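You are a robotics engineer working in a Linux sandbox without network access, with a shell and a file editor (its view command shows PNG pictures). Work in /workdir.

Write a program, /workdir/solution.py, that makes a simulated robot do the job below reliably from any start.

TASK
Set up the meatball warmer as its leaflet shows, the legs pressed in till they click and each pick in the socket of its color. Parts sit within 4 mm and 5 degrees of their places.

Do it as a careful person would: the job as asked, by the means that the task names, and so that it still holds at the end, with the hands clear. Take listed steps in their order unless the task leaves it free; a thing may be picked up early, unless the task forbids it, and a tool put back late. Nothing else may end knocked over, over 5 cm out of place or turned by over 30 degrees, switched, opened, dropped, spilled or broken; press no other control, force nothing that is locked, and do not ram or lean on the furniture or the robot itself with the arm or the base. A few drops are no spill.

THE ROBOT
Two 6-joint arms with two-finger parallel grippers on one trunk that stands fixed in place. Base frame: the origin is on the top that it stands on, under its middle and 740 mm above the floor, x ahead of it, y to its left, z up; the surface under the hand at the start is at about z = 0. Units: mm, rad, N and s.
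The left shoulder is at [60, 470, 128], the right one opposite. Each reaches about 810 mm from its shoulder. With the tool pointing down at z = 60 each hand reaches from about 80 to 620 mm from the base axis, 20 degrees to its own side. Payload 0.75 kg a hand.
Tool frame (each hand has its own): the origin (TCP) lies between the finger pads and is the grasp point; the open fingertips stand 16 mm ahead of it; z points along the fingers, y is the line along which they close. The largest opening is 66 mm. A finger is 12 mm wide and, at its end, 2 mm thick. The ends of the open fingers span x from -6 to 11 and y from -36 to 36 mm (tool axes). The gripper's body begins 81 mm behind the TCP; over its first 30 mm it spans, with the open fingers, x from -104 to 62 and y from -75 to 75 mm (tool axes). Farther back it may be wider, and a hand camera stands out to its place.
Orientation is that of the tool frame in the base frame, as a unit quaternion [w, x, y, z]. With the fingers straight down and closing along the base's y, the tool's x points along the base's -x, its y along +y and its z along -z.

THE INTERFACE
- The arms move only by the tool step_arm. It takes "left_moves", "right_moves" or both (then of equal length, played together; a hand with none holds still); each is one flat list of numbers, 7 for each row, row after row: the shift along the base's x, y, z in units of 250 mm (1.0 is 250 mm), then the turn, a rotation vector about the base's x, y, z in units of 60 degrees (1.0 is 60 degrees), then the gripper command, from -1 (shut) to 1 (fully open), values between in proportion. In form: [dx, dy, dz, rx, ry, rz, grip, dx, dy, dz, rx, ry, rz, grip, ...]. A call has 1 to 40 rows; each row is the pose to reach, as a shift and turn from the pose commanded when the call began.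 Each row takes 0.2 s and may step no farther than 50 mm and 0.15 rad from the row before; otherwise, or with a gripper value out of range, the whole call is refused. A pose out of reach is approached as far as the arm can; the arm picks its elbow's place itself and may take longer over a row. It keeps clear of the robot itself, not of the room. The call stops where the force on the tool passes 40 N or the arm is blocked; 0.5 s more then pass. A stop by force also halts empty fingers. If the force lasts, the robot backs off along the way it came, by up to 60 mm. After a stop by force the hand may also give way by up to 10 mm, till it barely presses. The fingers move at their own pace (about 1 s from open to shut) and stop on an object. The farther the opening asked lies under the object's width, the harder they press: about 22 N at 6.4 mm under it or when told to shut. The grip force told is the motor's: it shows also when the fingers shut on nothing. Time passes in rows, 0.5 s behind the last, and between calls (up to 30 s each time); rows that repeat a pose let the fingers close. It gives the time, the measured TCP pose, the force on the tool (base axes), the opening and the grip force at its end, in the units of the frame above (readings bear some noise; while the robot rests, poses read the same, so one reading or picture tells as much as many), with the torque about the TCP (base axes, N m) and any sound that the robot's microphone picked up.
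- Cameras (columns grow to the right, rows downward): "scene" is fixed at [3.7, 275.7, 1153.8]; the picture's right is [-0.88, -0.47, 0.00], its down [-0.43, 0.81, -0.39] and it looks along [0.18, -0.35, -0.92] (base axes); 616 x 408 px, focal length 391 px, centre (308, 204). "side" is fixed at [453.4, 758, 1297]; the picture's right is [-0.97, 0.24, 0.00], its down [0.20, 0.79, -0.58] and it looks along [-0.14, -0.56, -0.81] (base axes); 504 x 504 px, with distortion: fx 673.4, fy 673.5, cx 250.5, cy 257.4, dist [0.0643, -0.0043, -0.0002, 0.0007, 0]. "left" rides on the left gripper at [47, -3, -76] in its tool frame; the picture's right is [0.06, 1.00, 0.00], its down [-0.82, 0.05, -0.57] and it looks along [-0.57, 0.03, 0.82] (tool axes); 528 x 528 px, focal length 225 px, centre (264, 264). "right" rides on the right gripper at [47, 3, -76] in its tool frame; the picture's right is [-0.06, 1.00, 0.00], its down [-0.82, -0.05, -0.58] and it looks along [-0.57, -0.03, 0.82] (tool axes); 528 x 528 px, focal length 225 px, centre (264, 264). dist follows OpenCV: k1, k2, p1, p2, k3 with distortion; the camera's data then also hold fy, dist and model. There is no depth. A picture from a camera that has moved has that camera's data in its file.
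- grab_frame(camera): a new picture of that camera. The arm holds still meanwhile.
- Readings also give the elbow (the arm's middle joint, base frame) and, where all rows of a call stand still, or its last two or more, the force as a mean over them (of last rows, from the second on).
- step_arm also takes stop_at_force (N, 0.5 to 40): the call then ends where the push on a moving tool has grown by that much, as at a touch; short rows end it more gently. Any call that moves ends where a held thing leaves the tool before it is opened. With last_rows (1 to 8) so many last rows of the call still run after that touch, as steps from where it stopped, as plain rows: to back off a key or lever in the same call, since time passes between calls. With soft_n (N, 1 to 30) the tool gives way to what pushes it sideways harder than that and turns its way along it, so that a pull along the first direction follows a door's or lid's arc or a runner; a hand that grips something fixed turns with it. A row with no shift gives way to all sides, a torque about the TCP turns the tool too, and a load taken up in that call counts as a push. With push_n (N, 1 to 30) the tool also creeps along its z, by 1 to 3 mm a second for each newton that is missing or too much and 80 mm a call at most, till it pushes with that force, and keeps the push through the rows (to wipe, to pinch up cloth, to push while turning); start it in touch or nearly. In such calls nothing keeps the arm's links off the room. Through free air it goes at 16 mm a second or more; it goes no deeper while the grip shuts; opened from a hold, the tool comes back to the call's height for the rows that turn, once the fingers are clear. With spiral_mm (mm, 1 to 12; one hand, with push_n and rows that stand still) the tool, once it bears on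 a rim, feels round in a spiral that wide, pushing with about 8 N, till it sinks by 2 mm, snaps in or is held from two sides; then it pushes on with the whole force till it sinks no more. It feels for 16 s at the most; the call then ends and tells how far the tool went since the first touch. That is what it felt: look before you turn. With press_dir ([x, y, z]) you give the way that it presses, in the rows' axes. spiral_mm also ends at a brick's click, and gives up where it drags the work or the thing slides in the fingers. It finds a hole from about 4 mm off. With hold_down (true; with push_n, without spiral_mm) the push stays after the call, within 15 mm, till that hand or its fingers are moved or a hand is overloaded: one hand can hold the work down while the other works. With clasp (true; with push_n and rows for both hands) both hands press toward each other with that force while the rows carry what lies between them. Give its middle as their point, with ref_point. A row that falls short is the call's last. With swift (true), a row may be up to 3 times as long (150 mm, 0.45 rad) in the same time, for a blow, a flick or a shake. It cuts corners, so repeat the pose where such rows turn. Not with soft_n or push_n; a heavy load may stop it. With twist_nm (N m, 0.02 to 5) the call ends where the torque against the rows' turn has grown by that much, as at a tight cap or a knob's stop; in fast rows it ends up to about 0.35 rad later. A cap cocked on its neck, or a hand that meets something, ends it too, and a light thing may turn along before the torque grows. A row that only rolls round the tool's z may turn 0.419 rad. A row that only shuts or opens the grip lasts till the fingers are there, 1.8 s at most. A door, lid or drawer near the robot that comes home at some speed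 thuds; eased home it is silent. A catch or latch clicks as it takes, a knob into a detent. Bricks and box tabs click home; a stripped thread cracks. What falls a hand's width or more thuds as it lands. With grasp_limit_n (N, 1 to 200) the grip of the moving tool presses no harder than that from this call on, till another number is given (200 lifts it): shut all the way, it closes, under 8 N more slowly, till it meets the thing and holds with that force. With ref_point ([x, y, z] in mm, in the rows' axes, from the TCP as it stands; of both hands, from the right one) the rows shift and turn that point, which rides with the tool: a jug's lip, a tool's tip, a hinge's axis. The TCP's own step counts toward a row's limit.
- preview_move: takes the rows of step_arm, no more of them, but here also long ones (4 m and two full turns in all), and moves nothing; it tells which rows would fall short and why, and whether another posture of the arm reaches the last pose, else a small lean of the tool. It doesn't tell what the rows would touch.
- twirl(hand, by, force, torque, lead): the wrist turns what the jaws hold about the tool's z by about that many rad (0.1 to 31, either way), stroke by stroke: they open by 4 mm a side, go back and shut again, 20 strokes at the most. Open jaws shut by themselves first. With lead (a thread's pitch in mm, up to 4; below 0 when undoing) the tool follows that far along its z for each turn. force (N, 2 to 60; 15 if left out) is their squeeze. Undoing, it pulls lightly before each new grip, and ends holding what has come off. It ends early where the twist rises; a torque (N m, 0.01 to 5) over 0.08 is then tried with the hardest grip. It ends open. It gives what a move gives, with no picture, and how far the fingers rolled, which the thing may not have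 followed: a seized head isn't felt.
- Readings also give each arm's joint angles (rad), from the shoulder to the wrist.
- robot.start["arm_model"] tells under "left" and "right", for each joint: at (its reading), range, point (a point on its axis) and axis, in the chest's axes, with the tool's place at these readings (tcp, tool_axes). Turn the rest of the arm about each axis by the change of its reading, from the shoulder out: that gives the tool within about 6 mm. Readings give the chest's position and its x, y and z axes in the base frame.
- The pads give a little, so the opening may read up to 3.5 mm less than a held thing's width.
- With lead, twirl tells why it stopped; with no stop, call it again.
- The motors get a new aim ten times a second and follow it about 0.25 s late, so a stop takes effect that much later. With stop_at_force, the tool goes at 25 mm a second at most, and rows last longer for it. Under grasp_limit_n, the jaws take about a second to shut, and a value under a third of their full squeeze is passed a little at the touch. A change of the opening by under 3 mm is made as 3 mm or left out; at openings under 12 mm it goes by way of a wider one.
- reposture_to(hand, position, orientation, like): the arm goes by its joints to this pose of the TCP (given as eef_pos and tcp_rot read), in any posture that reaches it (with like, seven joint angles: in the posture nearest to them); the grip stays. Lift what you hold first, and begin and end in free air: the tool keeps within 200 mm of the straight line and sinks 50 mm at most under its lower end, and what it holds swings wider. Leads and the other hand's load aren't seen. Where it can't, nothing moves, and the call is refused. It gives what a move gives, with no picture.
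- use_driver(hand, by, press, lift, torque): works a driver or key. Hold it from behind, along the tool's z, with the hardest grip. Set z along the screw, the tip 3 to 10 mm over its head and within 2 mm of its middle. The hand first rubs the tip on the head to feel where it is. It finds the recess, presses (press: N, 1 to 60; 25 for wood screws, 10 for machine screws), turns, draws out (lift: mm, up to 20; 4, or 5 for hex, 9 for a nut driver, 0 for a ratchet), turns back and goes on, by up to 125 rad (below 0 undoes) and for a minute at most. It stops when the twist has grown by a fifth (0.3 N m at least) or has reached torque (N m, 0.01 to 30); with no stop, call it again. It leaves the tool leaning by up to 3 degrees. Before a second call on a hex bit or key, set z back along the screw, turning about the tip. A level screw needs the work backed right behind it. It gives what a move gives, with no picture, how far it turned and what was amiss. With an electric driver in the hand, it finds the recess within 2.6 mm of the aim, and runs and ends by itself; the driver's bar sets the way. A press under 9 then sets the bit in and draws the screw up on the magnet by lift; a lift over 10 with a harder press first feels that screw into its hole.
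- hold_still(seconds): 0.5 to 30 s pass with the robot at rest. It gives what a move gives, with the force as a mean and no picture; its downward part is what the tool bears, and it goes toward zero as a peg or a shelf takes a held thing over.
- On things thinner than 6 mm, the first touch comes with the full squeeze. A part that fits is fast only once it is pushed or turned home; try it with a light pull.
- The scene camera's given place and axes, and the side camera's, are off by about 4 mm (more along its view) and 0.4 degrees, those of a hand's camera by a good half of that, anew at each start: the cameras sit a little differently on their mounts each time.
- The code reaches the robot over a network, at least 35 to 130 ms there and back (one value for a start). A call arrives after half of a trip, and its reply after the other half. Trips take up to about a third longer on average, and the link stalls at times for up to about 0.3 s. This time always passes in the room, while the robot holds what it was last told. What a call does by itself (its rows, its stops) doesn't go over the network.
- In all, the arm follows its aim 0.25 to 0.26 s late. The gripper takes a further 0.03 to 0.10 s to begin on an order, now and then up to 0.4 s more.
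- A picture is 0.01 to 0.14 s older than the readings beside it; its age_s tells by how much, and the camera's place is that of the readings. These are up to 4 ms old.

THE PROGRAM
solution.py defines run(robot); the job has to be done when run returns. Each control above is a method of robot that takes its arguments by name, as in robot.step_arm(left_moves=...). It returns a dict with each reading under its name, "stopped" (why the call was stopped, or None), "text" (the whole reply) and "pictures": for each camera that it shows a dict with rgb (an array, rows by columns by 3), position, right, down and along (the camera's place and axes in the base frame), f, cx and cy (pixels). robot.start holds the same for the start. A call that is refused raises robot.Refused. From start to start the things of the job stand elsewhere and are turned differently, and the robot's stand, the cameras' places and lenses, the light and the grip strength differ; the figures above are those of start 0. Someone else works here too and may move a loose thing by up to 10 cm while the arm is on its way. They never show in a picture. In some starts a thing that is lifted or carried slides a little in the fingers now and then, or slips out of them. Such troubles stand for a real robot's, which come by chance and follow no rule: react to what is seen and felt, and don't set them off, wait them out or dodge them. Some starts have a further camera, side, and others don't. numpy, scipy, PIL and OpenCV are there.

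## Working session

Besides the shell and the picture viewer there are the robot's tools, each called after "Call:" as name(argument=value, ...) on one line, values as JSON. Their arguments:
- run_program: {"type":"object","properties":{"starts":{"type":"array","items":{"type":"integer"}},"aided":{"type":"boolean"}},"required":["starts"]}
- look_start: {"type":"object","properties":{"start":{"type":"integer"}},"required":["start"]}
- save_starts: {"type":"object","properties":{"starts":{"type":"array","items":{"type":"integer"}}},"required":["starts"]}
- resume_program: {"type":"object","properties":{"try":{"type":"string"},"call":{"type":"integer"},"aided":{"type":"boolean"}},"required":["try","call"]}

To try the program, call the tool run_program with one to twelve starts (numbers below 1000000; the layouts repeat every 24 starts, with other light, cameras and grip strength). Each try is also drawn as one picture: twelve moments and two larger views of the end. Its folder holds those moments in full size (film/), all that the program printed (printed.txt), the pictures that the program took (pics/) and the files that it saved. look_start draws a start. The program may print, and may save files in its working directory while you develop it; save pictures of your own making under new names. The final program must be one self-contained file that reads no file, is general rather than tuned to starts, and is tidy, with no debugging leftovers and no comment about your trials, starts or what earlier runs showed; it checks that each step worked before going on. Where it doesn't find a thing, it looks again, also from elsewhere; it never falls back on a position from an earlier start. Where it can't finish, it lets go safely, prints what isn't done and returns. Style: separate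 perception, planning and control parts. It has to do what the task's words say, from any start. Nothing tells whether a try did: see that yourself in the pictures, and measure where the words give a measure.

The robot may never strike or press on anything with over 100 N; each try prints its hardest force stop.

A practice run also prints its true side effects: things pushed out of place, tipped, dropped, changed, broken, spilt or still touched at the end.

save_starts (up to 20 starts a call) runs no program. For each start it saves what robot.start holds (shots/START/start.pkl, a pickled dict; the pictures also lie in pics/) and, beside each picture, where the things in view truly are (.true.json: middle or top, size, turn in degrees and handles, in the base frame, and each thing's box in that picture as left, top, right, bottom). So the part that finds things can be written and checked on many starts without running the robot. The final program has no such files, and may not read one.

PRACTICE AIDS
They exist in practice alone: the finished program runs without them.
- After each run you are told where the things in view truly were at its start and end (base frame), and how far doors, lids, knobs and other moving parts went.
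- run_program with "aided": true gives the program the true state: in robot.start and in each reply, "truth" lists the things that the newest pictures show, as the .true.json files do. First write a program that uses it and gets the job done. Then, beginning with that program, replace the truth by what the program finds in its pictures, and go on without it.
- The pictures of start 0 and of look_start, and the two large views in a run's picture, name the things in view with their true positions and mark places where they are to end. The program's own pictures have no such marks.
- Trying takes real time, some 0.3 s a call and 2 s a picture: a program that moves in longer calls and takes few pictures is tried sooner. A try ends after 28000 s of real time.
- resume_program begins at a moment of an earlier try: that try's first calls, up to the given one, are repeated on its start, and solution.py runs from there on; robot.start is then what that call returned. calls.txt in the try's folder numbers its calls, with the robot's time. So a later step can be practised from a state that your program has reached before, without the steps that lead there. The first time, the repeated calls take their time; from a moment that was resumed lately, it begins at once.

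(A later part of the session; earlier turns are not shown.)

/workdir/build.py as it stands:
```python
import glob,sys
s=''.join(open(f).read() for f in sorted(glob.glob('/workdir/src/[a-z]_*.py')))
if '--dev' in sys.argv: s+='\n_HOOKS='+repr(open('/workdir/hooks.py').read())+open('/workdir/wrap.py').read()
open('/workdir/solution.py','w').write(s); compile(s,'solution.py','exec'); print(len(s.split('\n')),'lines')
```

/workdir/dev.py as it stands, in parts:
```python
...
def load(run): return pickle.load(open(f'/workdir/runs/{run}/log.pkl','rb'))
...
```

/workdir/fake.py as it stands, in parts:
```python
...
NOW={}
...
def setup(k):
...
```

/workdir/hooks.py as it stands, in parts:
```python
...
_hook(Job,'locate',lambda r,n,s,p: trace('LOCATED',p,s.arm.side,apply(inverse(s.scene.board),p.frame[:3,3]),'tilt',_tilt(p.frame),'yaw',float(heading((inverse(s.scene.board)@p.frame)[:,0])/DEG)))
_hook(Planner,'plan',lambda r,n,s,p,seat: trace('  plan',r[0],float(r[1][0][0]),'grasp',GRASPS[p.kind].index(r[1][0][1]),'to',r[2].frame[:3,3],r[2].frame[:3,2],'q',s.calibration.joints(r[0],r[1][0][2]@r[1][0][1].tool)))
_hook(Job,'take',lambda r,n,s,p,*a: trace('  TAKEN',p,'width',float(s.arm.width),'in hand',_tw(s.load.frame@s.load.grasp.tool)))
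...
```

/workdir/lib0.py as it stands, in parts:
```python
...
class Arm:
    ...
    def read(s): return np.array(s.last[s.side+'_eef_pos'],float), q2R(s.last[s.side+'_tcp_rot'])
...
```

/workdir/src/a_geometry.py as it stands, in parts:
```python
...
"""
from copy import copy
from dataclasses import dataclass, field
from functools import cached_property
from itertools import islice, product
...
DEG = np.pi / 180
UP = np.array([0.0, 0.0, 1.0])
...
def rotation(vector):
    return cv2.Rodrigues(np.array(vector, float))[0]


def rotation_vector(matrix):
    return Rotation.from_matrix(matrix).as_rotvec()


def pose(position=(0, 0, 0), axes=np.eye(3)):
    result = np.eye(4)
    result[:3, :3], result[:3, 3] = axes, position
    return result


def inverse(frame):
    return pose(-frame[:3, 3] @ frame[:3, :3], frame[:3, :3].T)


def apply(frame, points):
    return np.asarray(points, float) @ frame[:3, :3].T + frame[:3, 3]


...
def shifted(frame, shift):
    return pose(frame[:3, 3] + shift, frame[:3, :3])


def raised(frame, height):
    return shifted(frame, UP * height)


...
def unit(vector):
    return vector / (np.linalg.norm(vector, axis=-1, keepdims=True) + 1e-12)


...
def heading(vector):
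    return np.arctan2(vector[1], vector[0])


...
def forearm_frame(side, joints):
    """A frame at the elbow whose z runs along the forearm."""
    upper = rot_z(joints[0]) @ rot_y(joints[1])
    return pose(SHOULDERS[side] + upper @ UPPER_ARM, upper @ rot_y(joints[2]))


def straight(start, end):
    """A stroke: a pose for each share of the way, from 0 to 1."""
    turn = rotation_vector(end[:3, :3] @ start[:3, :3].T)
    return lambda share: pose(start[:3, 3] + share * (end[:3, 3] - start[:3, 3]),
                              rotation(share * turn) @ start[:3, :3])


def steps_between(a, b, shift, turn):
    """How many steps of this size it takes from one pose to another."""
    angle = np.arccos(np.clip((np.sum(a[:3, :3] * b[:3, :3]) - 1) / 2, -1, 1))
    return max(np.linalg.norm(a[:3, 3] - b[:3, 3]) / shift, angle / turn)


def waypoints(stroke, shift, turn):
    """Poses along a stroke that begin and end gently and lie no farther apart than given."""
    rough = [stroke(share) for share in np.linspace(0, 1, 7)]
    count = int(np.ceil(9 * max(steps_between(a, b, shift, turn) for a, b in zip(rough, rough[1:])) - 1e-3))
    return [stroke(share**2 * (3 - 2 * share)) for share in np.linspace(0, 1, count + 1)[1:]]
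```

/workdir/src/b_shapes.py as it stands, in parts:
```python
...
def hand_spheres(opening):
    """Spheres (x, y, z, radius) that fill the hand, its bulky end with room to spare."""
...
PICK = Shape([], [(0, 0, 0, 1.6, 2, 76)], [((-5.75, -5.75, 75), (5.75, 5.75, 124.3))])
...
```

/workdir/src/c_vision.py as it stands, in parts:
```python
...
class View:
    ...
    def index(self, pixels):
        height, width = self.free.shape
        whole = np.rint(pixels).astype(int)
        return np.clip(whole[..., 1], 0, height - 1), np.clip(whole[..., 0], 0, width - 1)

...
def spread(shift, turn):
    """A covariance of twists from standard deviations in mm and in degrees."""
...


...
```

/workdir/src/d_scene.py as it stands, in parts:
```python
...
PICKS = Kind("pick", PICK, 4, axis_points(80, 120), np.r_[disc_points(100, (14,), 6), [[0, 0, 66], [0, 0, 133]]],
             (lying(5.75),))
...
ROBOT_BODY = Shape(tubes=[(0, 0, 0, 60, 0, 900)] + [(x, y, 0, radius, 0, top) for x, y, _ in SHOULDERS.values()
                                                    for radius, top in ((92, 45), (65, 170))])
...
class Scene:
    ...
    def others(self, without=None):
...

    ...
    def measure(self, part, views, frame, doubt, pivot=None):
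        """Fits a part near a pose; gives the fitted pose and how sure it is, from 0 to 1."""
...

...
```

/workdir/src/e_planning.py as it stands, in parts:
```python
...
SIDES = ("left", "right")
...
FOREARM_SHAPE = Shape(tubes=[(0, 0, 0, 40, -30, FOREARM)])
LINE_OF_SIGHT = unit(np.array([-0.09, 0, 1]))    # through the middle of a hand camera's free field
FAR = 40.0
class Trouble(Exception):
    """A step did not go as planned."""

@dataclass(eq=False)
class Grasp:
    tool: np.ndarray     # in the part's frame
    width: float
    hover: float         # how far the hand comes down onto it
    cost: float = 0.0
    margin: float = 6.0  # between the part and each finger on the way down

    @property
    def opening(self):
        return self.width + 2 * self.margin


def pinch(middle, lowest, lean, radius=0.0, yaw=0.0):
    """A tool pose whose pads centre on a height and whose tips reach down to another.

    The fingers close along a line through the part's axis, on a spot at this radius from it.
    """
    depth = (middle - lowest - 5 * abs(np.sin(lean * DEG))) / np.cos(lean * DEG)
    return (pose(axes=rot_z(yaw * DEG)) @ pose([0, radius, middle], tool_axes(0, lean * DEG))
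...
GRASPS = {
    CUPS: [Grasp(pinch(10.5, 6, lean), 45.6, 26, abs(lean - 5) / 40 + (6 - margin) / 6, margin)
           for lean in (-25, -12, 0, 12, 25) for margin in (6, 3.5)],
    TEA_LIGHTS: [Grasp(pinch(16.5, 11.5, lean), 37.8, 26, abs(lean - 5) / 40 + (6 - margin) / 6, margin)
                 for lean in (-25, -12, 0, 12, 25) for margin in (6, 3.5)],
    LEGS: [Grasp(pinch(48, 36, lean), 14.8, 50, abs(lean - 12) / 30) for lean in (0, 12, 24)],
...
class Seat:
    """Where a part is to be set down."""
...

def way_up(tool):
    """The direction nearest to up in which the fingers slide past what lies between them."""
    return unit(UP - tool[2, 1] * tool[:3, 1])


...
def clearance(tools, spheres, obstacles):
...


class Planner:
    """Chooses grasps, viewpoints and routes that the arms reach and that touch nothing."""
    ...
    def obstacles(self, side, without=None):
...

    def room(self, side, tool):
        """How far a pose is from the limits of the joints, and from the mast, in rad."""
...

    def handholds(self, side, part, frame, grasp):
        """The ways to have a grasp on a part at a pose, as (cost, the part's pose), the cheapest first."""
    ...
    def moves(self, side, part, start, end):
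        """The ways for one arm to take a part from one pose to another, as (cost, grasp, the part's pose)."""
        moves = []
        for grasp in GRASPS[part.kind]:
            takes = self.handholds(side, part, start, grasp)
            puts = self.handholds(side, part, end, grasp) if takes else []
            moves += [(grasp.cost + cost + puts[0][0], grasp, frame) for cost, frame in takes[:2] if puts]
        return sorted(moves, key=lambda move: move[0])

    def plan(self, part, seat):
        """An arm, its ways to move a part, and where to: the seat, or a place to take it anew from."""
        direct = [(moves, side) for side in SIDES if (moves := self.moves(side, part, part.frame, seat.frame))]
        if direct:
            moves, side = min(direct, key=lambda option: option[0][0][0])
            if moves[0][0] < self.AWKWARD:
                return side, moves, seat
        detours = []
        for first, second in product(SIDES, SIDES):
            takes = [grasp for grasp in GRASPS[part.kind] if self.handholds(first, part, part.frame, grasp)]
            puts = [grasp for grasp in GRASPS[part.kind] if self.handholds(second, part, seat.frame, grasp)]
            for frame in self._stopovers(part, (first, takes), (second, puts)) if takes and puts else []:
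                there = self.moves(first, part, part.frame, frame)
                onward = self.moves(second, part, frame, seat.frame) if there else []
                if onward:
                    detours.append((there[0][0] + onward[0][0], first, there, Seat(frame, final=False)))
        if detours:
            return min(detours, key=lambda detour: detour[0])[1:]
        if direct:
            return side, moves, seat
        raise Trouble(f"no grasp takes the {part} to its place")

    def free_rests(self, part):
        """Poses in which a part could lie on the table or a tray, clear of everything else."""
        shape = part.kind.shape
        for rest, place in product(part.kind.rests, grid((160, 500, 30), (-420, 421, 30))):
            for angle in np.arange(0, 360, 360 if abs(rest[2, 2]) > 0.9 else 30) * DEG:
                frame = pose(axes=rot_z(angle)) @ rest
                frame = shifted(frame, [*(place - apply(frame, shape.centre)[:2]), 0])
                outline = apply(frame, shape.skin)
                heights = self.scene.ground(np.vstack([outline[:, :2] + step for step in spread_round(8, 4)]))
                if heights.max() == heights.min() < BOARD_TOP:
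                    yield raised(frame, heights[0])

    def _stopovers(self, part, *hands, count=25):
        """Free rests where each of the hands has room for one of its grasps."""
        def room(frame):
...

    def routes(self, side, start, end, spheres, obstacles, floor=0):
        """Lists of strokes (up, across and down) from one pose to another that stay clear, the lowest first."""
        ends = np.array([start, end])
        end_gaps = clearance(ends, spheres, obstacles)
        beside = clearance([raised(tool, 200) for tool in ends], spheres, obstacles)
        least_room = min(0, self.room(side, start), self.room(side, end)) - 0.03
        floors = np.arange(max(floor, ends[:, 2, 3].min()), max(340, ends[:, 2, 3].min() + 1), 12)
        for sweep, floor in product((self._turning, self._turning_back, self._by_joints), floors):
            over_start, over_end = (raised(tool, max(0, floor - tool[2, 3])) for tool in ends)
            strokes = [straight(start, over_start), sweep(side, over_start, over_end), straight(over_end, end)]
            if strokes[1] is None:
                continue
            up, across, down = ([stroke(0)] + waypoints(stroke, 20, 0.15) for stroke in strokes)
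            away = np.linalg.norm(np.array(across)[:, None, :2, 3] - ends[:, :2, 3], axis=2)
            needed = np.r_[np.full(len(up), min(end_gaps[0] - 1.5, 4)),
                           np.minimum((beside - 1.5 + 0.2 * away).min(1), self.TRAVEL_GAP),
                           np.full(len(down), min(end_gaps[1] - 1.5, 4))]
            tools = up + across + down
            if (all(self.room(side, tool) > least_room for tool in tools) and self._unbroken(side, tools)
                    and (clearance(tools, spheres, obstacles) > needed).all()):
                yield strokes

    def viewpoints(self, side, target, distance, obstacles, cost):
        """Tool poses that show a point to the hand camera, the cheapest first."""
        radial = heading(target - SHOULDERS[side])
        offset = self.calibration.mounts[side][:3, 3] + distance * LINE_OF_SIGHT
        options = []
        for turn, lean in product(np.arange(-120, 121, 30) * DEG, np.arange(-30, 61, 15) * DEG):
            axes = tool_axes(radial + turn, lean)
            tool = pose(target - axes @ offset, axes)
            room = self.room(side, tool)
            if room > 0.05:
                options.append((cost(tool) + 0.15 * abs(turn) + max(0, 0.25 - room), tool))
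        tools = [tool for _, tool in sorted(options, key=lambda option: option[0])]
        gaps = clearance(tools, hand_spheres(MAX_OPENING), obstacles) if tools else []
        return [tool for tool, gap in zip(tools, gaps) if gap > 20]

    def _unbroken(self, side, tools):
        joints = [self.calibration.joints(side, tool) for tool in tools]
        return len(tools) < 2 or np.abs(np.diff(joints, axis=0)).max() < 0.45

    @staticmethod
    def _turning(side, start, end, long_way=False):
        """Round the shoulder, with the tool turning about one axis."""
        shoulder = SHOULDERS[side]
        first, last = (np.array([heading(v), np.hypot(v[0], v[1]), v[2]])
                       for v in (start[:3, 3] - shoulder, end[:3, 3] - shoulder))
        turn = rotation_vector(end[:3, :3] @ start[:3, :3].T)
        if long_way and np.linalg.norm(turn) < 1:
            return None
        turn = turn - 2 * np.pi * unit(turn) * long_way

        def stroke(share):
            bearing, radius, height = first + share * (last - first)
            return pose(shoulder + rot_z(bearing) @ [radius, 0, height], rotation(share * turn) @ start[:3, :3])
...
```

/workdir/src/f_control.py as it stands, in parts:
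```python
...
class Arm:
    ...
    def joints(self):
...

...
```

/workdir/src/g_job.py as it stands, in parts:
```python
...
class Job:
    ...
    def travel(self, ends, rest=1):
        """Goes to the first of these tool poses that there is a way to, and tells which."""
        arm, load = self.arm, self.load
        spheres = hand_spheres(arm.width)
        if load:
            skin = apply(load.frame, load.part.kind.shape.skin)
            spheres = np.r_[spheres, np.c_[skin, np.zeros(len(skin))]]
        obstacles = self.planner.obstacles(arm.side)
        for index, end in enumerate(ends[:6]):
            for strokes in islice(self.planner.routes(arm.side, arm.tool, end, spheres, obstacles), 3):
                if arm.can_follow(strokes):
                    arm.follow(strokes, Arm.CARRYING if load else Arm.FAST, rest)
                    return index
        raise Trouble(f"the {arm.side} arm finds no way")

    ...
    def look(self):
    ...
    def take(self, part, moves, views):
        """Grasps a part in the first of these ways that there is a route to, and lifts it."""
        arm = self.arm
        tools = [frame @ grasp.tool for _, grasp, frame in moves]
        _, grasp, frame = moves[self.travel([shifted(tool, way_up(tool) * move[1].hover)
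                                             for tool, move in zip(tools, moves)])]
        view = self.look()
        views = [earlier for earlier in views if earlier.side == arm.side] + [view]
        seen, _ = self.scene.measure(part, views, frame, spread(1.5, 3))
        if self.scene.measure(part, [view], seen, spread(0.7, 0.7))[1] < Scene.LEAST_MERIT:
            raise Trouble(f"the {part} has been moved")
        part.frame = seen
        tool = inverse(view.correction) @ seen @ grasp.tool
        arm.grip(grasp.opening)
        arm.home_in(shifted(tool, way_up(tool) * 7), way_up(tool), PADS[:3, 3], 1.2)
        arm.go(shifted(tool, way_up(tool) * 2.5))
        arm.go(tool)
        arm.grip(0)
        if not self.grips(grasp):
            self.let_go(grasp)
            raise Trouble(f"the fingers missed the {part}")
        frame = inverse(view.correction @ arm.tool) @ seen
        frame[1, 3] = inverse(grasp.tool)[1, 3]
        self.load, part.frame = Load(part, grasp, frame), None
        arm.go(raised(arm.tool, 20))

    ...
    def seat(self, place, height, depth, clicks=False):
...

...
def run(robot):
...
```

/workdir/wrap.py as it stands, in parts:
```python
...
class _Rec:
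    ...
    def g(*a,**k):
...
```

```bash
cd /workdir; python3 - <<'E'
s=open('src/e_planning.py').read()
s=s.replace("for sweep, floor in product((self._turning, self._turning_back, self._by_joints), floors):","for sweep, floor in product((self._straight, self._turning, self._turning_back, self._by_joints), floors):")
s=s.replace('''    @staticmethod
    def _turning(''','''    @staticmethod
    def _straight(side, start, end):
        return straight(start, end)

    @staticmethod
    def _turning(''')
open('src/e_planning.py','w').write(s)
E
python3 build.py --dev; export OMP_NUM_THREADS=1 OPENBLAS_NUM_THREADS=1; timeout 550 python3 fake.py 3 | cut -c1-200
```

```text
1650 lines
the right arm finds no way
the right arm finds no way
the right arm finds no way
the right arm finds no way
the right arm finds no way
the right arm finds no way
Not done: the green pick is not in its place.
3 sim 874 pics 124 cpu 23 cover [4, 5, 3, 3, 5, 5, 5, 5, 4, 4, 6, 7, 6, 5, 7, 4]
  98   95.4   plan right 2.81 grasp 4 to [355.  -28.1  20. ] [0. 0. 1.] q [ 1.4 -0.3  2.7 -0.4  0.8  1.7]
 134  145.6   plan right 2.59 grasp 4 to [354.6 -82.1  20. ] [0. 0. 1.] q [ 0.1 -0.1  2.4  0.   0.8  0.1]
 169  187.3   plan right 2.44 grasp 4 to [355.  -28.1  24.3] [0. 0. 1.] q [0.1 0.1 2.2 0.  0.9 0.1]
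 205  230.5   plan right 2.40 grasp 4 to [354.6 -82.1  24.3] [0. 0. 1.] q [0.  0.3 1.8 0.  1.  0. ]
 218  247.9     travel option 2
 241  272.5   plan right 1.81 grasp 1 to [314.3   2.4  23.9] [0. 0. 1.] q [ 1.  -0.3  2.5  0.   0.7 -0.2]
 277  313.3   plan right 1.79 grasp 1 to [412.8 -55.5  23.9] [0. 0. 1.] q [ 0.8 -0.5  2.6 -0.   0.8  0. ]
 313  355.7   plan right 1.79 grasp 1 to [ 313.4 -111.9   23.9] [0. 0. 1.] q [ 0.6 -0.6  2.7 -0.   0.8  0.1]
 351  401.4   plan left 2.27 grasp 27 to [346.8 -55.   86.4] [0. 0. 1.] q [ 0.1 -0.2  2.6 -0.4  0.7  1.2]
 386  445.5   plan left 2.04 grasp 38 to [346.8 -55.   86.4] [0. 0. 1.] q [-0.6  0.   2.1  0.4  1.  -1.7]
 422  488.5   plan left 1.87 grasp 1 to [346.8 -55.  148.4] [0. 0. 1.] q [-1.1  0.   2.2  0.5  0.7 -1.2]
 459  530.1   plan right 2.79 grasp 1 to [ 401.  -170.4   22. ] [0. 0. 1.] q [ 0.1 -0.   2.5  0.8  0.8  1.1]
 498  586.0   plan right 2.79 grasp 1 to [ 346. -170.   22.] [0. 0. 1.] q [0.1 0.2 2.2 0.7 0.9 1.1]
 537  642.5   plan right 2.69 grasp 1 to [ 291.  -169.6   22. ] [0. 0. 1.] q [0.1 0.3 2.  0.7 0.9 1.2]
 576  698.6   plan right 3.52 grasp 2 to [96.8 60.   5.8] [1. 0. 0.] q [ 0.2 -0.2  2.6  0.5  0.7  1.4]
 587  714.3 TROUBLE in travel the right arm finds no way
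 587  714.3 TROUBLE in put the right arm finds no way
 597  728.7   plan right 3.08 grasp 2 to [96.8 60.   5.8] [1. 0. 0.] q [ 0.2 -0.3  2.6  0.5  0.8  1.5]
 608  744.4 TROUBLE in travel the right arm finds no way
 608  744.4 TROUBLE in put the right arm finds no way
 618  758.8   plan right 3.04 grasp 2 to [96.8 60.   5.8] [1. 0. 0.] q [ 0.2 -0.3  2.5  0.4  0.9  1.5]
 629  774.5 TROUBLE in travel the right arm finds no way
 629  774.5 TROUBLE in put the right arm finds no way
 639  788.9   plan right 3.04 grasp 2 to [96.8 60.   5.8] [1. 0. 0.] q [ 0.2 -0.4  2.5  0.4  1.   1.6]
 650  804.6 TROUBLE in travel the right arm finds no way
 650  804.6 TROUBLE in put the right arm finds no way
 660  819.0   plan right 3.04 grasp 2 to [96.8 60.   5.8] [1. 0. 0.] q [ 0.2 -0.4  2.4  0.4  1.1  1.6]
 671  834.7 TROUBLE in travel the right arm finds no way
 671  834.7 TROUBLE in put the right arm finds no way
 681  849.1   plan right 3.04 grasp 2 to [96.8 60.   5.8] [1. 0. 0.] q [ 0.2 -0.5  2.4  0.4  1.2  1.6]
 692  864.8 TROUBLE in travel the right arm finds no way
 692  864.8 TROUBLE in put the right arm finds no way
 695  869.5 TROUBLE in assemble the green pick is not in its place
```

```bash
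cd /workdir; python3 tmp/dbg.py; cat > tmp/dbg2.py <<'E'
import sys; sys.path.insert(0,'/workdir')
exec(open('/workdir/fake.py').read().split("if __name__")[0])
tk=Job.take
def take(s,p,m,v): NOW['w']=m[0][1].width; return tk(s,p,m,v)
Job.take=take
P=Planner.plan
def plan(s,part,seat):
    if part.kind is PICKS and seat.frame[1,3]>0:
        out=[]
        for f in s.free_rests(part):
            c=apply(f,[0,0,62])
            if abs(c[1])>260 or clearance([f],np.c_[PICK.skin,np.zeros(len(PICK.skin))],s.scene.others(part))[0]<20: continue
            r=[min([(g.cost+h[0][0],k) for k,g in enumerate(GRASPS[PICKS]) if (h:=s.handholds(side,part,f,g))],default=None) for side in SIDES]
            if all(r): out.append((r[0][0]+r[1][0],c[:2],round(heading(-f[:,2])/DEG),r[0][1],r[1][1],*[s.calibration.joints(side,s.handholds(side,part,f,GRASPS[PICKS][k])[0][1]@GRASPS[PICKS][k].tool) for side,(_,k) in zip(SIDES,r)]))
        for o in sorted(out,key=lambda o:o[0])[:30]: print('%.2f'%o[0],*o[1:])
        print(len(out)); sys.exit()
    return P(s,part,seat)
Planner.plan=plan
import os; os.chdir('/tmp'); run(setup(int(sys.argv[1])))
E
python3 tmp/dbg2.py 0
```

```text
no route [ 463.2 -454.9   58.4] [356.2 -79.4  77.3] [0.  0.3 1.8 0.  1.1 0. ] [ 0.9  0.5  1.3  0.   1.3 -0.1] [20.7 17.3] [ 7 13]
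no route [ 463.2 -454.9   58.4] [355.5 -79.   77.3] [0.  0.3 1.8 0.  1.1 0. ] [ 0.9  0.5  1.3  0.   1.3 -0.4] [20.7 17.3] [ 7 13]
no route [ 257.  -356.9   48.6] [194.   60.   34.3] [ 0.2 -0.3  2.6  0.5  0.8  1.5] [1.2 0.9 0.8 0.3 1.5 1.2] [20.2 16. ] [7 3]
the right arm finds no way
no route [ 257.  -356.9   68.6] [194.   60.   34.3] [ 0.2 -0.3  2.5  0.4  0.9  1.5] [1.2 0.9 0.8 0.3 1.5 1.2] [40. 16.] [0 3]
the right arm finds no way
no route [ 257.  -356.9   88.6] [194.   60.   34.3] [ 0.2 -0.4  2.5  0.4  1.   1.6] [1.2 0.9 0.8 0.3 1.5 1.2] [40. 16.] [0 3]
3.74 [158.8  60. ] -180 2 2 [-1.1  0.5  1.6 -0.3  1.2 -1. ] [1.2 0.9 0.9 0.3 1.5 1.2]
3.78 [159.4  -1. ] -120 1 2 [-1.1  0.4  1.9 -0.7  0.7 -1.6] [1.3 1.  0.7 0.1 1.8 0.3]
3.91 [250.  211.1] 90 2 1 [-1.1  0.4  1.8  0.2  1.3  0.4] [1.2 1.  0.8 0.2 0.9 2.7]
3.94 [159.   29.4] -150 2 2 [-1.1  0.4  1.7 -0.4  1.  -1.4] [1.2 1.  0.7 0.2 1.7 0.7]
4.07 [220.  211.1] 90 2 1 [-1.2  0.3  1.9  0.1  1.3  0.3] [1.3 0.9 0.9 0.2 0.9 2.8]
4.07 [280.6 211. ] 60 2 1 [-1.1  0.3  1.9  0.3  1.1  0.8] [ 1.3  1.   0.7 -0.2  0.9 -2.8]
4.28 [220.  241.1] 90 2 0 [-1.1  0.3  2.   0.2  1.2  0.4] [1.3 0.9 0.9 0.3 0.6 2.7]
4.31 [310.6 211. ] 60 1 1 [-1.1  0.4  1.8  0.4  1.3  0.8] [ 1.3  1.1  0.6 -0.1  1.  -2.9]
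4.36 [159.4 -31. ] -120 1 1 [-1.2  0.4  1.8 -0.7  0.7 -1.7] [1.3 1.  0.7 0.1 1.9 0.2]
4.46 [280.6 241. ] 60 2 0 [-1.1  0.2  2.   0.3  1.1  0.8] [ 1.3  1.   0.7 -0.3  0.7 -2.7]
4.53 [341.  180.6] 30 2 0 [-1.1  0.3  1.9  0.4  1.   1.3] [ 1.3  1.   0.7 -0.6  1.  -2.1]
4.53 [190.   -1.1] -90 1 2 [-1.2  0.3  2.1 -0.5  0.4 -2.3] [ 1.3  1.   0.6 -0.1  1.8 -0.2]
4.58 [310.6 241. ] 60 1 0 [-1.1  0.4  1.9  0.5  1.2  0.8] [ 1.3  1.1  0.6 -0.2  0.8 -2.8]
4.59 [371.  180.6] 30 1 0 [-1.1  0.4  1.8  0.6  1.   1.2] [ 1.3  1.1  0.6 -0.6  1.  -2.2]
4.74 [190.  -31.2] -90 1 1 [-1.2  0.4  1.9 -0.5  0.4 -2.4] [ 1.3  1.1  0.6 -0.1  2.  -0.2]
4.79 [189.4  -1. ] -120 2 2 [-1.1  0.4  1.8 -0.4  0.8 -1.9] [1.3 1.  0.6 0.1 1.8 0.2]
4.96 [159.   -0.6] -150 2 2 [-1.1  0.5  1.6 -0.4  1.  -1.5] [1.2 0.8 1.  0.2 1.6 0.7]
5.43 [159.4  31. ] 120 2 2 [-1.3  0.8  1.  -0.1  1.6 -0.2] [1.2 0.5 1.7 0.4 0.8 2. ]
7.44 [220.  -31.2] -90 1 2 [-1.2  0.4  1.9 -0.5  0.4 -2.3] [ 1.3  0.9  0.9 -0.1  1.7 -0.3]
19
```

```bash
cd /workdir; python3 - <<'E'
s=open('src/a_geometry.py').read()
a=s.index("def straight("); b=s.index("def steps_between(")
s=s[:a]+'''def straight(start, end, bow=0.0, long_way=False):
    """A stroke: a pose for each share of the way, from 0 to 1. Its middle is shifted by bow."""
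    turn = rotation_vector(end[:3, :3] @ start[:3, :3].T)
    turn = turn - 2 * np.pi * unit(turn) * long_way
    return lambda share: pose(start[:3, 3] + share * (end[:3, 3] - start[:3, 3]) + bow * np.sin(np.pi * share),
                              rotation(share * turn) @ start[:3, :3])


'''+s[b:]
open('src/a_geometry.py','w').write(s)
s=open('src/e_planning.py').read()
a=s.index("    def routes(self"); b=s.index("    def viewpoints(")
s=s[:a]+'''    def routes(self, side, start, end, spheres, obstacles, floor=0):
        """Lists of strokes (up, across and down) from one pose to another that stay clear, the lowest first."""
        ends = np.array([start, end])
        end_gaps = clearance(ends, spheres, obstacles)
        beside = clearance([raised(tool, 200) for tool in ends], spheres, obstacles)
        least_room = min(0, self.room(side, start), self.room(side, end)) - 0.03
        lowest = max(floor, ends[:, 2, 3].min())
        for sweep, height in product(self._sweeps(side, start, end), (0, 12, 25, 40, 60, 85, 115, 150, 200, 260)):
            over_start, over_end = (raised(tool, max(0, lowest + height - tool[2, 3])) for tool in ends)
            strokes = [straight(start, over_start), sweep(over_start, over_end), straight(over_end, end)]
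            up, across, down = ([stroke(0)] + waypoints(stroke, 25, 0.2) for stroke in strokes)
            away = np.linalg.norm(np.array(across)[:, None, :2, 3] - ends[:, :2, 3], axis=2)
            needed = np.r_[np.full(len(up), min(end_gaps[0] - 1.5, 4)),
                           np.minimum((beside - 1.5 + 0.2 * away).min(1), self.TRAVEL_GAP),
                           np.full(len(down), min(end_gaps[1] - 1.5, 4))]
            tools = up + across + down
            if (all(self.room(side, tool) > least_room for tool in tools[::2])
                    and (clearance(tools, spheres, obstacles) > needed).all()
                    and self._arm_follows(side, tools, obstacles)):
                yield strokes

'''+s[b:]
a=s.index("    def _unbroken(")
s=s[:a]+'''    def _arm_follows(self, side, tools, obstacles):
        """Whether the joints run smoothly through these poses, and the forearm stays clear."""
        joints = [self.calibration.joints(side, tool) for tool in tools]
        things = [obstacle for obstacle in obstacles if obstacle[0] is not ROBOT_BODY]
        return (np.abs(np.diff(joints, axis=0)).max() < 0.55
                and clearance([forearm_frame(side, angles) for angles in joints], FOREARM_SPHERES, things).min() > 10)

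    def _sweeps(self, side, start, end):
        """Ways across: straight, by the joints, bowed up or aside, and with the tool turning the long way."""
        def by_joints(first, last):
            first, last = (self.calibration.joints(side, tool) for tool in (first, last))
            return lambda share: self.calibration.tool(side, first + share * (last - first))
        aside = unit(np.cross(UP, end[:3, 3] - start[:3, 3]))
        bows = [0, 45 * aside, -45 * aside, 50 * UP, 50 * (UP + aside), 50 * (UP - aside), 100 * aside, -100 * aside]
        sweeps = [partial(straight, bow=bow) for bow in bows]
        sweeps.insert(1, by_joints)
        if steps_between(start, end, np.inf, 1.5) > 1:
            sweeps += [partial(straight, bow=bow, long_way=True) for bow in bows[:3]]
        return sweeps
'''
s=s.replace("LINE_OF_SIGHT =","FOREARM_SPHERES = np.array([[0, 0, z, 36] for z in range(0, 301, 50)])\nLINE_OF_SIGHT =")
a=s.index("    def plan(self"); b=s.index("    def free_rests(")
s=s[:a]+'''    def plan(self, part, seat):
        """An arm, its ways to move a part, and where to: the seat, or a place to take it anew from."""
        options = [(moves[0].cost, side, moves, seat) for side in SIDES
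                   if (moves := self.moves(side, part, part.frame, seat.frame))]
        if not any(cost < self.AWKWARD for cost, *_ in options):
            options += self._detours(part, seat)
        for _, side, moves, target in sorted(options, key=lambda option: option[0]):
            moves = [move for move in moves[:4] if self._has_route(side, part, move)]
            if moves:
                return side, moves, target
        raise Trouble(f"no grasp takes the {part} to its place")

    def _detours(self, part, seat):
        for first, second in product(SIDES, SIDES):
            takes = [grasp for grasp in GRASPS[part.kind] if self.handholds(first, part, part.frame, grasp)]
            puts = [grasp for grasp in GRASPS[part.kind] if self.handholds(second, part, seat.frame, grasp)]
            for frame in self._stopovers(part, (first, takes), (second, puts)) if takes and puts else []:
                there = self.moves(first, part, part.frame, frame)
                onward = self.moves(second, part, frame, seat.frame) if there else []
                if onward:
                    yield there[0].cost + onward[0].cost + 3, first, there, Seat(frame, final=False)

    def _has_route(self, side, part, move):
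        start, end = (raised(frame @ move.grasp.tool, 25) for frame in (move.start, move.end))
        spheres = loaded_spheres(move.grasp.width, part.kind.shape, inverse(move.grasp.tool))
        return any(self.routes(side, start, end, spheres, self.scene.obstacles(part)))

'''+s[b:]
s=s.replace('''another, as (cost, grasp, the part's pose)."""''','''another, the cheapest first."""''')
s=s.replace('''moves += [(grasp.cost + cost + puts[0][0], grasp, frame) for cost, frame in takes[:2] if puts]
        return sorted(moves, key=lambda move: move[0])''','''moves += [Move(grasp, frame, puts[0][1], grasp.cost + cost + puts[0][0])
                      for cost, frame in takes[:2] if puts]
        return sorted(moves, key=lambda move: move.cost)''')
s=s.replace('''def way_up(tool):''','''@dataclass
class Move:
    grasp: Grasp
    start: np.ndarray
    end: np.ndarray
    cost: float

    @property
    def hover(self):
        tool = self.start @ self.grasp.tool
        return shifted(tool, way_up(tool) * self.grasp.hover)


def loaded_spheres(width, shape, frame):
    """The hand's spheres, and points for a part that it holds."""
    return np.r_[hand_spheres(width), np.c_[apply(frame, shape.skin), np.zeros(len(shape.skin))]]


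def way_up(tool):''')
open('src/e_planning.py','w').write(s)
s=open('src/a_geometry.py').read().replace("from functools import cached_property","from functools import cached_property, partial").replace("from copy import copy\n","")
open('src/a_geometry.py','w').write(s)
s=open('src/g_job.py').read()
s=s.replace('''        spheres = hand_spheres(arm.width)
        if load:
            skin = apply(load.frame, load.part.kind.shape.skin)
            spheres = np.r_[spheres, np.c_[skin, np.zeros(len(skin))]]
''','''        spheres = loaded_spheres(arm.width, load.part.kind.shape, load.frame) if load else hand_spheres(arm.width)
''')
s=s.replace('''        tools = [frame @ grasp.tool for _, grasp, frame in moves]
        _, grasp, frame = moves[self.travel([shifted(tool, way_up(tool) * move[1].hover)
                                             for tool, move in zip(tools, moves)])]
        view = self.look()''','''        move = moves[self.travel([move.hover for move in moves])]
        grasp, view = move.grasp, self.look()''').replace("self.scene.measure(part, views, frame, spread(1.5, 3))","self.scene.measure(part, views, move.start, spread(1.5, 3))")
open('src/g_job.py','w').write(s)
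s=open('hooks.py').read()
s=s.replace("float(r[1][0][0]),'grasp',GRASPS[p.kind].index(r[1][0][1])","float(r[1][0].cost),'grasp',GRASPS[p.kind].index(r[1][0].grasp)").replace("r[1][0][2]@r[1][0][1].tool","r[1][0].start@r[1][0].grasp.tool")
open('hooks.py','w').write(s)
E
sed -i "s/NOW\['w'\]=m\[0\]\[1\].width/NOW['w']=m[0].grasp.width/" fake.py tmp/dbg*.py
python3 build.py --dev; export OMP_NUM_THREADS=1 OPENBLAS_NUM_THREADS=1; timeout 550 python3 fake.py 3 | cut -c1-200
```

```text
1658 lines
3 sim 998 pics 138 cpu 20 cover [4, 5, 3, 3, 5, 5, 5, 5, 4, 4, 6, 7, 6, 5, 7, 4]
  98   95.4   plan right 2.81 grasp 4 to [355.  -28.1  20. ] [0. 0. 1.] q [ 1.4 -0.3  2.7 -0.4  0.8  1.7]
 134  146.0   plan right 2.59 grasp 4 to [354.6 -82.1  20. ] [0. 0. 1.] q [ 0.1 -0.1  2.4  0.   0.8  0.1]
 169  187.7   plan right 2.44 grasp 4 to [355.  -28.1  24.3] [0. 0. 1.] q [0.1 0.1 2.2 0.  0.9 0.1]
 205  230.9   plan right 2.40 grasp 4 to [354.6 -82.1  24.3] [0. 0. 1.] q [0.  0.3 1.8 0.  1.  0. ]
 241  271.9   plan right 1.81 grasp 1 to [314.3   2.4  23.9] [0. 0. 1.] q [ 1.  -0.3  2.5  0.   0.7 -0.2]
 273  309.2     travel option 1
 277  312.7   plan right 1.79 grasp 1 to [412.8 -55.5  23.9] [0. 0. 1.] q [ 0.8 -0.5  2.6 -0.   0.8  0. ]
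 313  355.1   plan right 1.79 grasp 1 to [ 313.4 -111.9   23.9] [0. 0. 1.] q [ 0.6 -0.6  2.7 -0.   0.8  0.1]
 351  400.8   plan left 2.27 grasp 27 to [346.8 -55.   86.4] [0. 0. 1.] q [ 0.1 -0.2  2.6 -0.4  0.7  1.2]
 386  445.1   plan left 2.04 grasp 38 to [346.8 -55.   86.4] [0. 0. 1.] q [-0.6  0.   2.1  0.4  1.  -1.7]
 422  488.5   plan left 1.87 grasp 1 to [346.8 -55.  148.4] [0. 0. 1.] q [-1.1  0.   2.2  0.5  0.7 -1.2]
 459  530.3   plan right 2.79 grasp 1 to [ 401.  -170.4   22. ] [0. 0. 1.] q [ 0.1 -0.   2.5  0.8  0.8  1.1]
 498  586.8   plan right 2.79 grasp 1 to [ 346. -170.   22.] [0. 0. 1.] q [0.1 0.2 2.2 0.7 0.9 1.1]
 537  643.7   plan right 2.69 grasp 1 to [ 291.  -169.6   22. ] [0. 0. 1.] q [0.1 0.3 2.  0.7 0.9 1.2]
 576  700.6   plan right 3.52 grasp 2 to [96.8 60.   5.8] [1. 0. 0.] q [ 0.2 -0.2  2.6  0.5  0.7  1.4]
 605  742.3   plan left 2.99 grasp 2 to [402.7  59.5  22. ] [0. 0. 1.] q [-1.1  0.5  1.6 -0.3  1.2 -1. ]
 654  806.6   plan right 4.26 grasp 0 to [250.  273.1  15.8] [-0. -1.  0.] q [-0.   0.4  1.9  0.8  1.   1. ]
 684  857.7   plan left 2.84 grasp 2 to [347.7  60.   22. ] [0. 0. 1.] q [-1.1  0.4  1.8  0.2  1.3  0.4]
 725  905.5   plan right 4.29 grasp 0 to [250.  273.1  15.8] [-0. -1.  0.] q [-0.1  0.1  2.4  0.9  0.9  0.8]
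 755  956.2   plan left 2.82 grasp 2 to [292.7  60.4  22. ] [0. 0. 1.] q [-1.1  0.4  1.8  0.2  1.3  0.4]
```

Call:
run_program(starts=[0,1,4], aided=true)

```text
start 0: the program ran to its end; ended at 319 s after 226 calls; force stops 0; side effects: none; picture: runs/011_start0/film.png
truly, at the start (base frame, mm): candle cup middle [122.0, -248.0, 7.0], turned -115.0 degrees; tea light middle [393.0, -476.0, 21.0], turned -21.0 degrees; candle cup middle [309.0, -440.0, 17.0], turned 90.0 degrees; tea light middle [458.0, -472.0, 21.0], turned -166.0 degrees; pot ring middle [239.0, 340.0, 15.0], turned -67.0 degrees; small pot middle [434.0, 280.0, 45.0], turned -90.0 degrees; pot lid middle [314.0, 180.0, 31.0], turned 90.0 degrees; green pick middle [274.0, -322.0, 16.0], turned -101.0 degrees; white pick middle [314.0, -322.0, 16.0], turned -101.0 degrees; red pick middle [354.0, -322.0, 16.0], turned -101.0 degrees; orange pick middle [394.0, -322.0, 16.0], turned -101.0 degrees; blue pick middle [434.0, -322.0, 16.0], turned -101.0 degrees; yellow pick middle [474.0, -322.0, 16.0], turned -101.0 degrees; leg middle [219.0, -255.0, 46.0], turned 90.0 degrees; leg middle [219.0, -310.0, 46.0], turned 90.0 degrees; leg middle [219.0, -365.0, 46.0], turned 90.0 degrees
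truly, at the end (base frame, mm): candle cup middle [342.0, -22.0, 28.0], turned -84.0 degrees; tea light middle [393.0, -476.0, 21.0], turned -21.0 degrees; candle cup middle [342.0, -76.0, 28.0], turned 149.0 degrees; tea light middle [458.0, -472.0, 21.0], turned -166.0 degrees; pot ring middle [239.0, 340.0, 15.0], turned -67.0 degrees; small pot middle [434.0, 280.0, 45.0], turned -90.0 degrees; pot lid middle [314.0, 180.0, 31.0], turned 90.0 degrees; green pick middle [274.0, -322.0, 16.0], turned -100.0 degrees; white pick middle [314.0, -322.0, 16.0], turned -100.0 degrees; red pick middle [354.0, -322.0, 16.0], turned -100.0 degrees; orange pick middle [394.0, -322.0, 16.0], turned -100.0 degrees; blue pick middle [434.0, -322.0, 16.0], turned -100.0 degrees; yellow pick middle [474.0, -322.0, 16.0], turned -100.0 degrees; leg middle [219.0, -255.0, 46.0], turned 90.0 degrees; leg middle [219.0, -310.0, 46.0], turned 90.0 degrees; leg middle [219.0, -365.0, 46.0], turned 90.0 degrees
the tea light has been moved
the tea light has been moved
the tea light has been moved
the tea light has been moved
the tea light has been moved
the tea light has been moved
Not done: the tea light is not in its place.

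start 1: the program ran to its end; ended at 459 s after 336 calls; force stops 0; side effects: none; picture: runs/011_start1/film.png
truly, at the start (base frame, mm): candle cup middle [215.0, -489.0, 14.0], turned 105.0 degrees; tea light middle [384.0, -440.0, 21.0], turned 90.0 degrees; candle cup middle [309.0, -440.0, 17.0], turned 90.0 degrees; tea light middle [456.0, -440.0, 21.0], turned 90.0 degrees; pot ring middle [233.0, 342.0, 15.0], turned -82.0 degrees; small pot middle [402.0, 338.0, 45.0], turned -82.0 degrees; pot lid middle [298.0, 222.0, 31.0], turned 98.0 degrees; green pick middle [274.0, -323.0, 16.0], turned -103.0 degrees; white pick middle [314.0, -323.0, 16.0], turned -103.0 degrees; red pick middle [354.0, -323.0, 16.0], turned -103.0 degrees; orange pick middle [394.0, -323.0, 16.0], turned -103.0 degrees; blue pick middle [434.0, -323.0, 16.0], turned -103.0 degrees; yellow pick middle [474.0, -323.0, 16.0], turned -103.0 degrees; leg middle [219.0, -255.0, 46.0], turned 90.0 degrees; leg middle [219.0, -310.0, 46.0], turned 90.0 degrees; leg middle [219.0, -365.0, 46.0], turned 90.0 degrees
truly, at the end (base frame, mm): candle cup middle [343.0, -77.0, 28.0], turned -160.0 degrees; tea light middle [343.0, -25.0, 36.0], turned 175.0 degrees; candle cup middle [342.0, -24.0, 28.0], turned -167.0 degrees; tea light middle [456.0, -440.0, 21.0], turned 90.0 degrees; pot ring middle [233.0, 342.0, 15.0], turned -82.0 degrees; small pot middle [402.0, 338.0, 45.0], turned -82.0 degrees; pot lid middle [298.0, 222.0, 31.0], turned 98.0 degrees; green pick middle [274.0, -322.0, 16.0], turned -101.0 degrees; white pick middle [314.0, -322.0, 16.0], turned -101.0 degrees; red pick middle [354.0, -322.0, 16.0], turned -101.0 degrees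; orange pick middle [394.0, -322.0, 16.0], turned -101.0 degrees; blue pick middle [434.0, -322.0, 16.0], turned -101.0 degrees; yellow pick middle [474.0, -322.0, 16.0], turned -101.0 degrees; leg middle [219.0, -255.0, 46.0], turned 90.0 degrees; leg middle [219.0, -310.0, 46.0], turned 90.0 degrees; leg middle [219.0, -365.0, 46.0], turned 90.0 degrees
the candle cup is not where it was
the candle cup is not where it was
the right arm finds no way
the tea light has been moved
the tea light has been moved
the tea light has been moved
the tea light has been moved
the tea light has been moved
the tea light has been moved
the tea light has been moved
Not done: the tea light is not in its place.

start 4: the program ran to its end; ended at 103 s after 84 calls; force stops 0; side effects: none; picture: runs/011_start4/film.png
truly, at the start (base frame, mm): candle cup middle [191.0, -435.0, 15.0], turned 168.0 degrees; tea light middle [367.0, -389.0, 21.0], turned 12.0 degrees; candle cup middle [305.0, -389.0, 17.0], turned 89.0 degrees; tea light middle [452.0, -391.0, 21.0], turned 89.0 degrees; pot ring middle [241.0, 437.0, 13.0], turned 38.0 degrees; small pot middle [434.0, 330.0, 45.0], turned -90.0 degrees; pot lid middle [314.0, 230.0, 31.0], turned 90.0 degrees; green pick middle [271.0, -271.0, 16.0], turned -104.0 degrees; white pick middle [311.0, -272.0, 16.0], turned -104.0 degrees; red pick middle [351.0, -272.0, 16.0], turned -104.0 degrees; orange pick middle [391.0, -273.0, 16.0], turned -104.0 degrees; blue pick middle [431.0, -273.0, 16.0], turned -104.0 degrees; yellow pick middle [471.0, -274.0, 16.0], turned -104.0 degrees; leg middle [217.0, -203.0, 46.0], turned 89.0 degrees; leg middle [217.0, -258.0, 46.0], turned 89.0 degrees; leg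 middle [216.0, -313.0, 46.0], turned 89.0 degrees
truly, at the end (base frame, mm): candle cup middle [191.0, -435.0, 15.0], turned 168.0 degrees; tea light middle [367.0, -389.0, 21.0], turned 12.0 degrees; candle cup middle [305.0, -389.0, 17.0], turned 89.0 degrees; tea light middle [452.0, -391.0, 21.0], turned 89.0 degrees; pot ring middle [241.0, 437.0, 13.0], turned 38.0 degrees; small pot middle [434.0, 330.0, 45.0], turned -90.0 degrees; pot lid middle [314.0, 230.0, 31.0], turned 90.0 degrees; green pick middle [271.0, -271.0, 16.0], turned -104.0 degrees; white pick middle [311.0, -272.0, 16.0], turned -104.0 degrees; red pick middle [351.0, -272.0, 16.0], turned -104.0 degrees; orange pick middle [391.0, -273.0, 16.0], turned -104.0 degrees; blue pick middle [431.0, -273.0, 16.0], turned -104.0 degrees; yellow pick middle [471.0, -274.0, 16.0], turned -104.0 degrees; leg middle [217.0, -203.0, 46.0], turned 89.0 degrees; leg middle [217.0, -258.0, 46.0], turned 89.0 degrees; leg middle [216.0, -313.0, 46.0], turned 89.0 degrees
Not done: the right arm was stopped (stopped in row 10 (right hand): the arm was blocked (upper arm on something outside); the commanded pose is now the measured one).
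```

```bash
cd /workdir; grep -v "search" runs/011_start0/trace.txt | cut -c1-190 | head -75; echo; tail -8 runs/011_start4/trace.txt | cut -c1-250
```

```text
  23   24.6 calibrated left [331.9 -51.9] [-0.  -0.2  0.1 -0.6 -0.2  0.8]
  46   58.4 calibrated right [332.9 -51.2] [-0.2  0.1 -0.  -0.4  0.8 -0.5]
  74   94.0       register [ 0.1  0.3 -0. ] [-0.1 -0.1  0. ]
  77   96.3       register [-0.  -0.1  0.4] [-0.1  0.   0. ]
  92  109.4 found pot[433. 278.  45.] lid[313. 178.  31.] ring[239. 338.  14.]
  92  109.4 found cup[ 120. -248.    8.] light[ 455. -473.   21.] cup[ 306. -441.   17.] light[ 390. -477.   21.] leg[ 217. -256.   46.] leg[ 216. -366.   45.] leg[ 217. -311.   45.] pick[ 3
  94  140.3 preview_move right hand would fall short: row 8 (row 8: the arm would meet the robot's body; short by 16.0 mm and 0.035 rad; no clear posture reaches the last pose from here; it 
  95  140.3 preview_move right hand would fall short: row 8, 9 (row 8: the arm would meet the robot's body; short by 16.0 mm and 0.035 rad; no clear posture reaches the last pose from here; 
  96  140.3 preview_move right hand would fall short: row 8, 9 (row 8: the arm would meet the robot's body; short by 15.0 mm and 0.035 rad; no clear posture reaches the last pose from here; 
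  97  140.3 preview_move right hand would fall short: row 7, 8 (row 7: the arm would meet the robot's body; short by 14.0 mm and 0.017 rad; no clear posture reaches the last pose from here; 
  98  140.3 preview_move right hand would fall short: row 7, 8, 9 (row 7: the arm would meet the robot's body; short by 14.0 mm and 0.017 rad; no clear posture reaches the last pose from her
  99  140.3 preview_move right hand would fall short: row 7, 8, 9 (row 7: the arm would meet the robot's body; short by 14.0 mm and 0.017 rad; no clear posture reaches the last pose from her
 101  145.6     travel option 2
 105  149.6       measure candle cup 2 merit 0.67 moved [ 0.1  0.6 -1. ] [ 0.1  0.2 -0.6]
 105  149.6 LOCATED candle cup right [-212.1 -197.5   -0.1] tilt [-0.4 -0.1] yaw -1.04
 105  149.6   plan right 2.63 grasp 4 to [341.  -24.2  20. ] [0. 0. 1.] q [ 1.3 -0.1  2.5 -0.   0.8  0. ]
 108  153.4       measure candle cup 3 merit 0.67 moved [-0.1 -0.1  0.1] [ 0.2 -0.  -0. ]
 108  153.4       measure candle cup 1 merit 0.62 moved [-0.2 -0.2  0.6] [0.2 0.4 0. ]
 112  158.3     home_in 3 [-0.2 -1.1  1.1] [-0.   0.3 -0.2]
 115  162.0     grips True 44.60
 116  163.8   TAKEN candle cup width 44.60 in hand [ 0.4 -0.  -0.6 -0.2 -0.1 -0.3]
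 119  169.8       register [-0.3 -0.1  0.2] [ 0.  -0.1  0. ]
 119  169.8       measure candle cup 1 merit 0.64 moved [ 0.  -0.7  0.7] [-0.   1.1 -0. ]
 119  169.8       measure candle cup 1 merit 0.64 moved [ 0.  -0.8  0.9] [-0.   1.3 -0. ]
 119  169.8     load [ 1.1  0.1 -1.3 -0.1  1.  -0.3] width 44.60 q [ 1.   0.7  1.1  0.   1.4 -0.8]
 121  172.5     home_in 2 [ 0.4 -0.   0.9] [0.2 0.1 0.2]
 123  174.5     lower True 2 [ 0.2 -0.1  2. ] F [-0.6 -0.6  6.6]
 126  179.5   PUT
 130  185.0       register [-0.1 -0.1 -0.2] [ 0.1 -0.1 -0.1]
 133  189.2       register [-0.3 -0.1  0. ] [ 0.  -0.1 -0.1]
 133  189.2       measure candle cup 2 merit 0.65 moved [-0.3  0.6 -0.8] [-0.2 -0.4 -7.5]
 133  189.2 LOCATED candle cup right [ 8.2 27.8 21. ] tilt [-0.2 -0.3] yaw 97.34
 133  189.2 DONE candle cup 0.49
 139  199.8       measure candle cup 2 merit 0.62 moved [-0.1 -0.1 -0. ] [1.6 1.7 0.2]
 139  199.8 LOCATED candle cup right [ -25.6 -390.    10.4] tilt [ 0.  -0.3] yaw 1.47
 139  199.8   plan right 2.58 grasp 4 to [340.8 -78.2  20. ] [0. 0. 1.] q [ 0.1 -0.1  2.4  0.   0.8  0.1]
 142  203.7       measure candle cup 3 merit 0.63 moved [ 0.1 -0.  -0.1] [ 0.  -0.4  0. ]
 142  203.7       measure candle cup 1 merit 0.62 moved [ 0.2 -0.1  0.1] [0.2 0.1 0. ]
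 147  209.4     home_in 4 [-0.9  0.3  0.8] [ 0.  0. -0.]
 150  212.9     grips True 45.00
 151  214.7   TAKEN candle cup width 45.00 in hand [-0.2 -0.1 -0.8 -0.3 -0.  -0.3]
 154  221.5       register [ 0.2 -0.2 -0.1] [-0. -0. -0.]
 154  221.5       measure candle cup 1 merit 0.52 moved [-0.2  0.2  0.4] [ 0.   1.6 -0. ]
 154  221.5       measure candle cup 1 merit 0.52 moved [-0.2  0.2  0.5] [-0.   1.7 -0. ]
 154  221.5     load [-0.4  0.2 -1.3 -0.3  1.6 -0.3] width 45.00 q [ 1.   0.5  1.4  0.   1.2 -0.1]
 158  226.0     home_in 4 [-0.1  0.3  1.6] [ 0.  -0.1  0. ]
 160  228.0     lower True 2 [-0.4 -0.2  1.8] F [-5.  -7.   6.9]
 163  233.1   PUT
 167  237.1       register [ 0.   0.3 -0.1] [-0.  -0.1 -0. ]
 170  241.3       register [-0.1 -0.   0.1] [ 0. -0. -0.]
 170  241.3       measure candle cup 2 merit 0.63 moved [ 0.3  0.7 -1. ] [-0.1 -0.1 -3.4]
 170  241.3 LOCATED candle cup right [  7.7 -26.3  20.9] tilt [-0.1 -0.1] yaw 56.63
 170  241.3 DONE candle cup 0.46
 176  252.3       measure tea light 2 merit 0.59 moved [-0.1 -0.4 -1. ] [-0.2  1.2 -3.9]
 176  252.3 LOCATED tea light right [ 123.2 -422.1    9.9] tilt [ 0.4 -0.3] yaw -7.22
 176  252.3   plan right 2.58 grasp 4 to [341.2 -23.4  24.3] [0. 0. 1.] q [-0.   0.3  1.8  0.   1.   0.1]
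 179  256.8       measure tea light 3 merit 0.45 moved [ 0.1  0.  -0.1] [-0.1 -0.1  3.1]
 179  256.8       measure tea light 1 merit 0.00 moved [ 0.2 -0.1 -0.6] [ 0.1 -0.1  0. ]
 179  256.8 TROUBLE in take the tea light has been moved
 185  264.0       measure tea light 2 merit 0.60 moved [0.1 0.1 0. ] [-0.1  0.3  5.8]
 185  264.0 LOCATED tea light right [ 123.3 -422.    10. ] tilt [ 0.7 -0.3] yaw -1.40
 185  264.0   plan right 2.56 grasp 4 to [341.2 -23.4  24.3] [0. 0. 1.] q [-0.   0.3  1.8  0.   1.   0. ]
 188  268.4       measure tea light 3 merit 0.43 moved [-0.2 -0.1  0.2] [ 0.1  0.1 -2.4]
 188  268.4       measure tea light 1 merit 0.00 moved [ 0.1 -0.2 -0.7] [ 0.2 -0.3 -0. ]
 188  268.4 TROUBLE in take the tea light has been moved
 194  275.8       measure tea light 2 merit 0.60 moved [ 0.1 -0.1 -0.4] [-0.3 -1.  -3.7]
 194  275.8 LOCATED tea light right [ 123.6 -422.2    9.5] tilt [-0.3  0.1] yaw -5.07
 194  275.8   plan right 2.58 grasp 4 to [341.2 -23.4  24.3] [0. 0. 1.] q [-0.   0.3  1.8  0.   1.   0.1]
 197  280.2       measure tea light 3 merit 0.46 moved [-0.1  0.   0.1] [0.3 0.2 2.3]
 197  280.2       measure tea light 1 merit 0.12 moved [ 0.1 -0.1 -0.8] [0.1 0.2 0. ]
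 197  280.2 TROUBLE in take the tea light has been moved
 203  287.9       measure tea light 2 merit 0.60 moved [-0.2 -0.1  0.3] [ 0.2  0.6 -6.9]
 203  287.9 LOCATED tea light right [ 123.3 -422.3    9.9] tilt [ 0.2 -0.2] yaw -12.00
 203  287.9   plan right 2.57 grasp 4 to [341.2 -23.4  24.3] [0. 0. 1.] q [-0.   0.3  1.8  0.   1.  -0.1]
 206  291.9       measure tea light 3 merit 0.44 moved [-0.1 -0.   0.1] [ 0.2 -0.   2.7]

  23   26.3 calibrated left [332.8   0.8] [-0.4  0.2  0.   1.2  0.4 -2.2]
  46   57.8 calibrated right [334.8   1.7] [ 1.5 -0.1 -0.  -2.2 -1.9  1.5]
  82  100.3 step_arm the right upper arm leant on something, up to 43 N|hardest press of base, trunk or arm so far: 42 N|stops so far: 1|stopped in row 10 (right hand): the arm was blocked (upper arm on something outside); the commanded pose is now t
  82  100.3 TROUBLE in travel the right arm was stopped (stopped in row 10 (right hand): the arm was blocked (upper arm on something outside); the commanded pose is now the measured one)
  84  102.6 step_arm hardest press of base, trunk or arm so far: 42 N|stops so far: 1
  84  102.6 end; real 172.01 cpu 10.47
```

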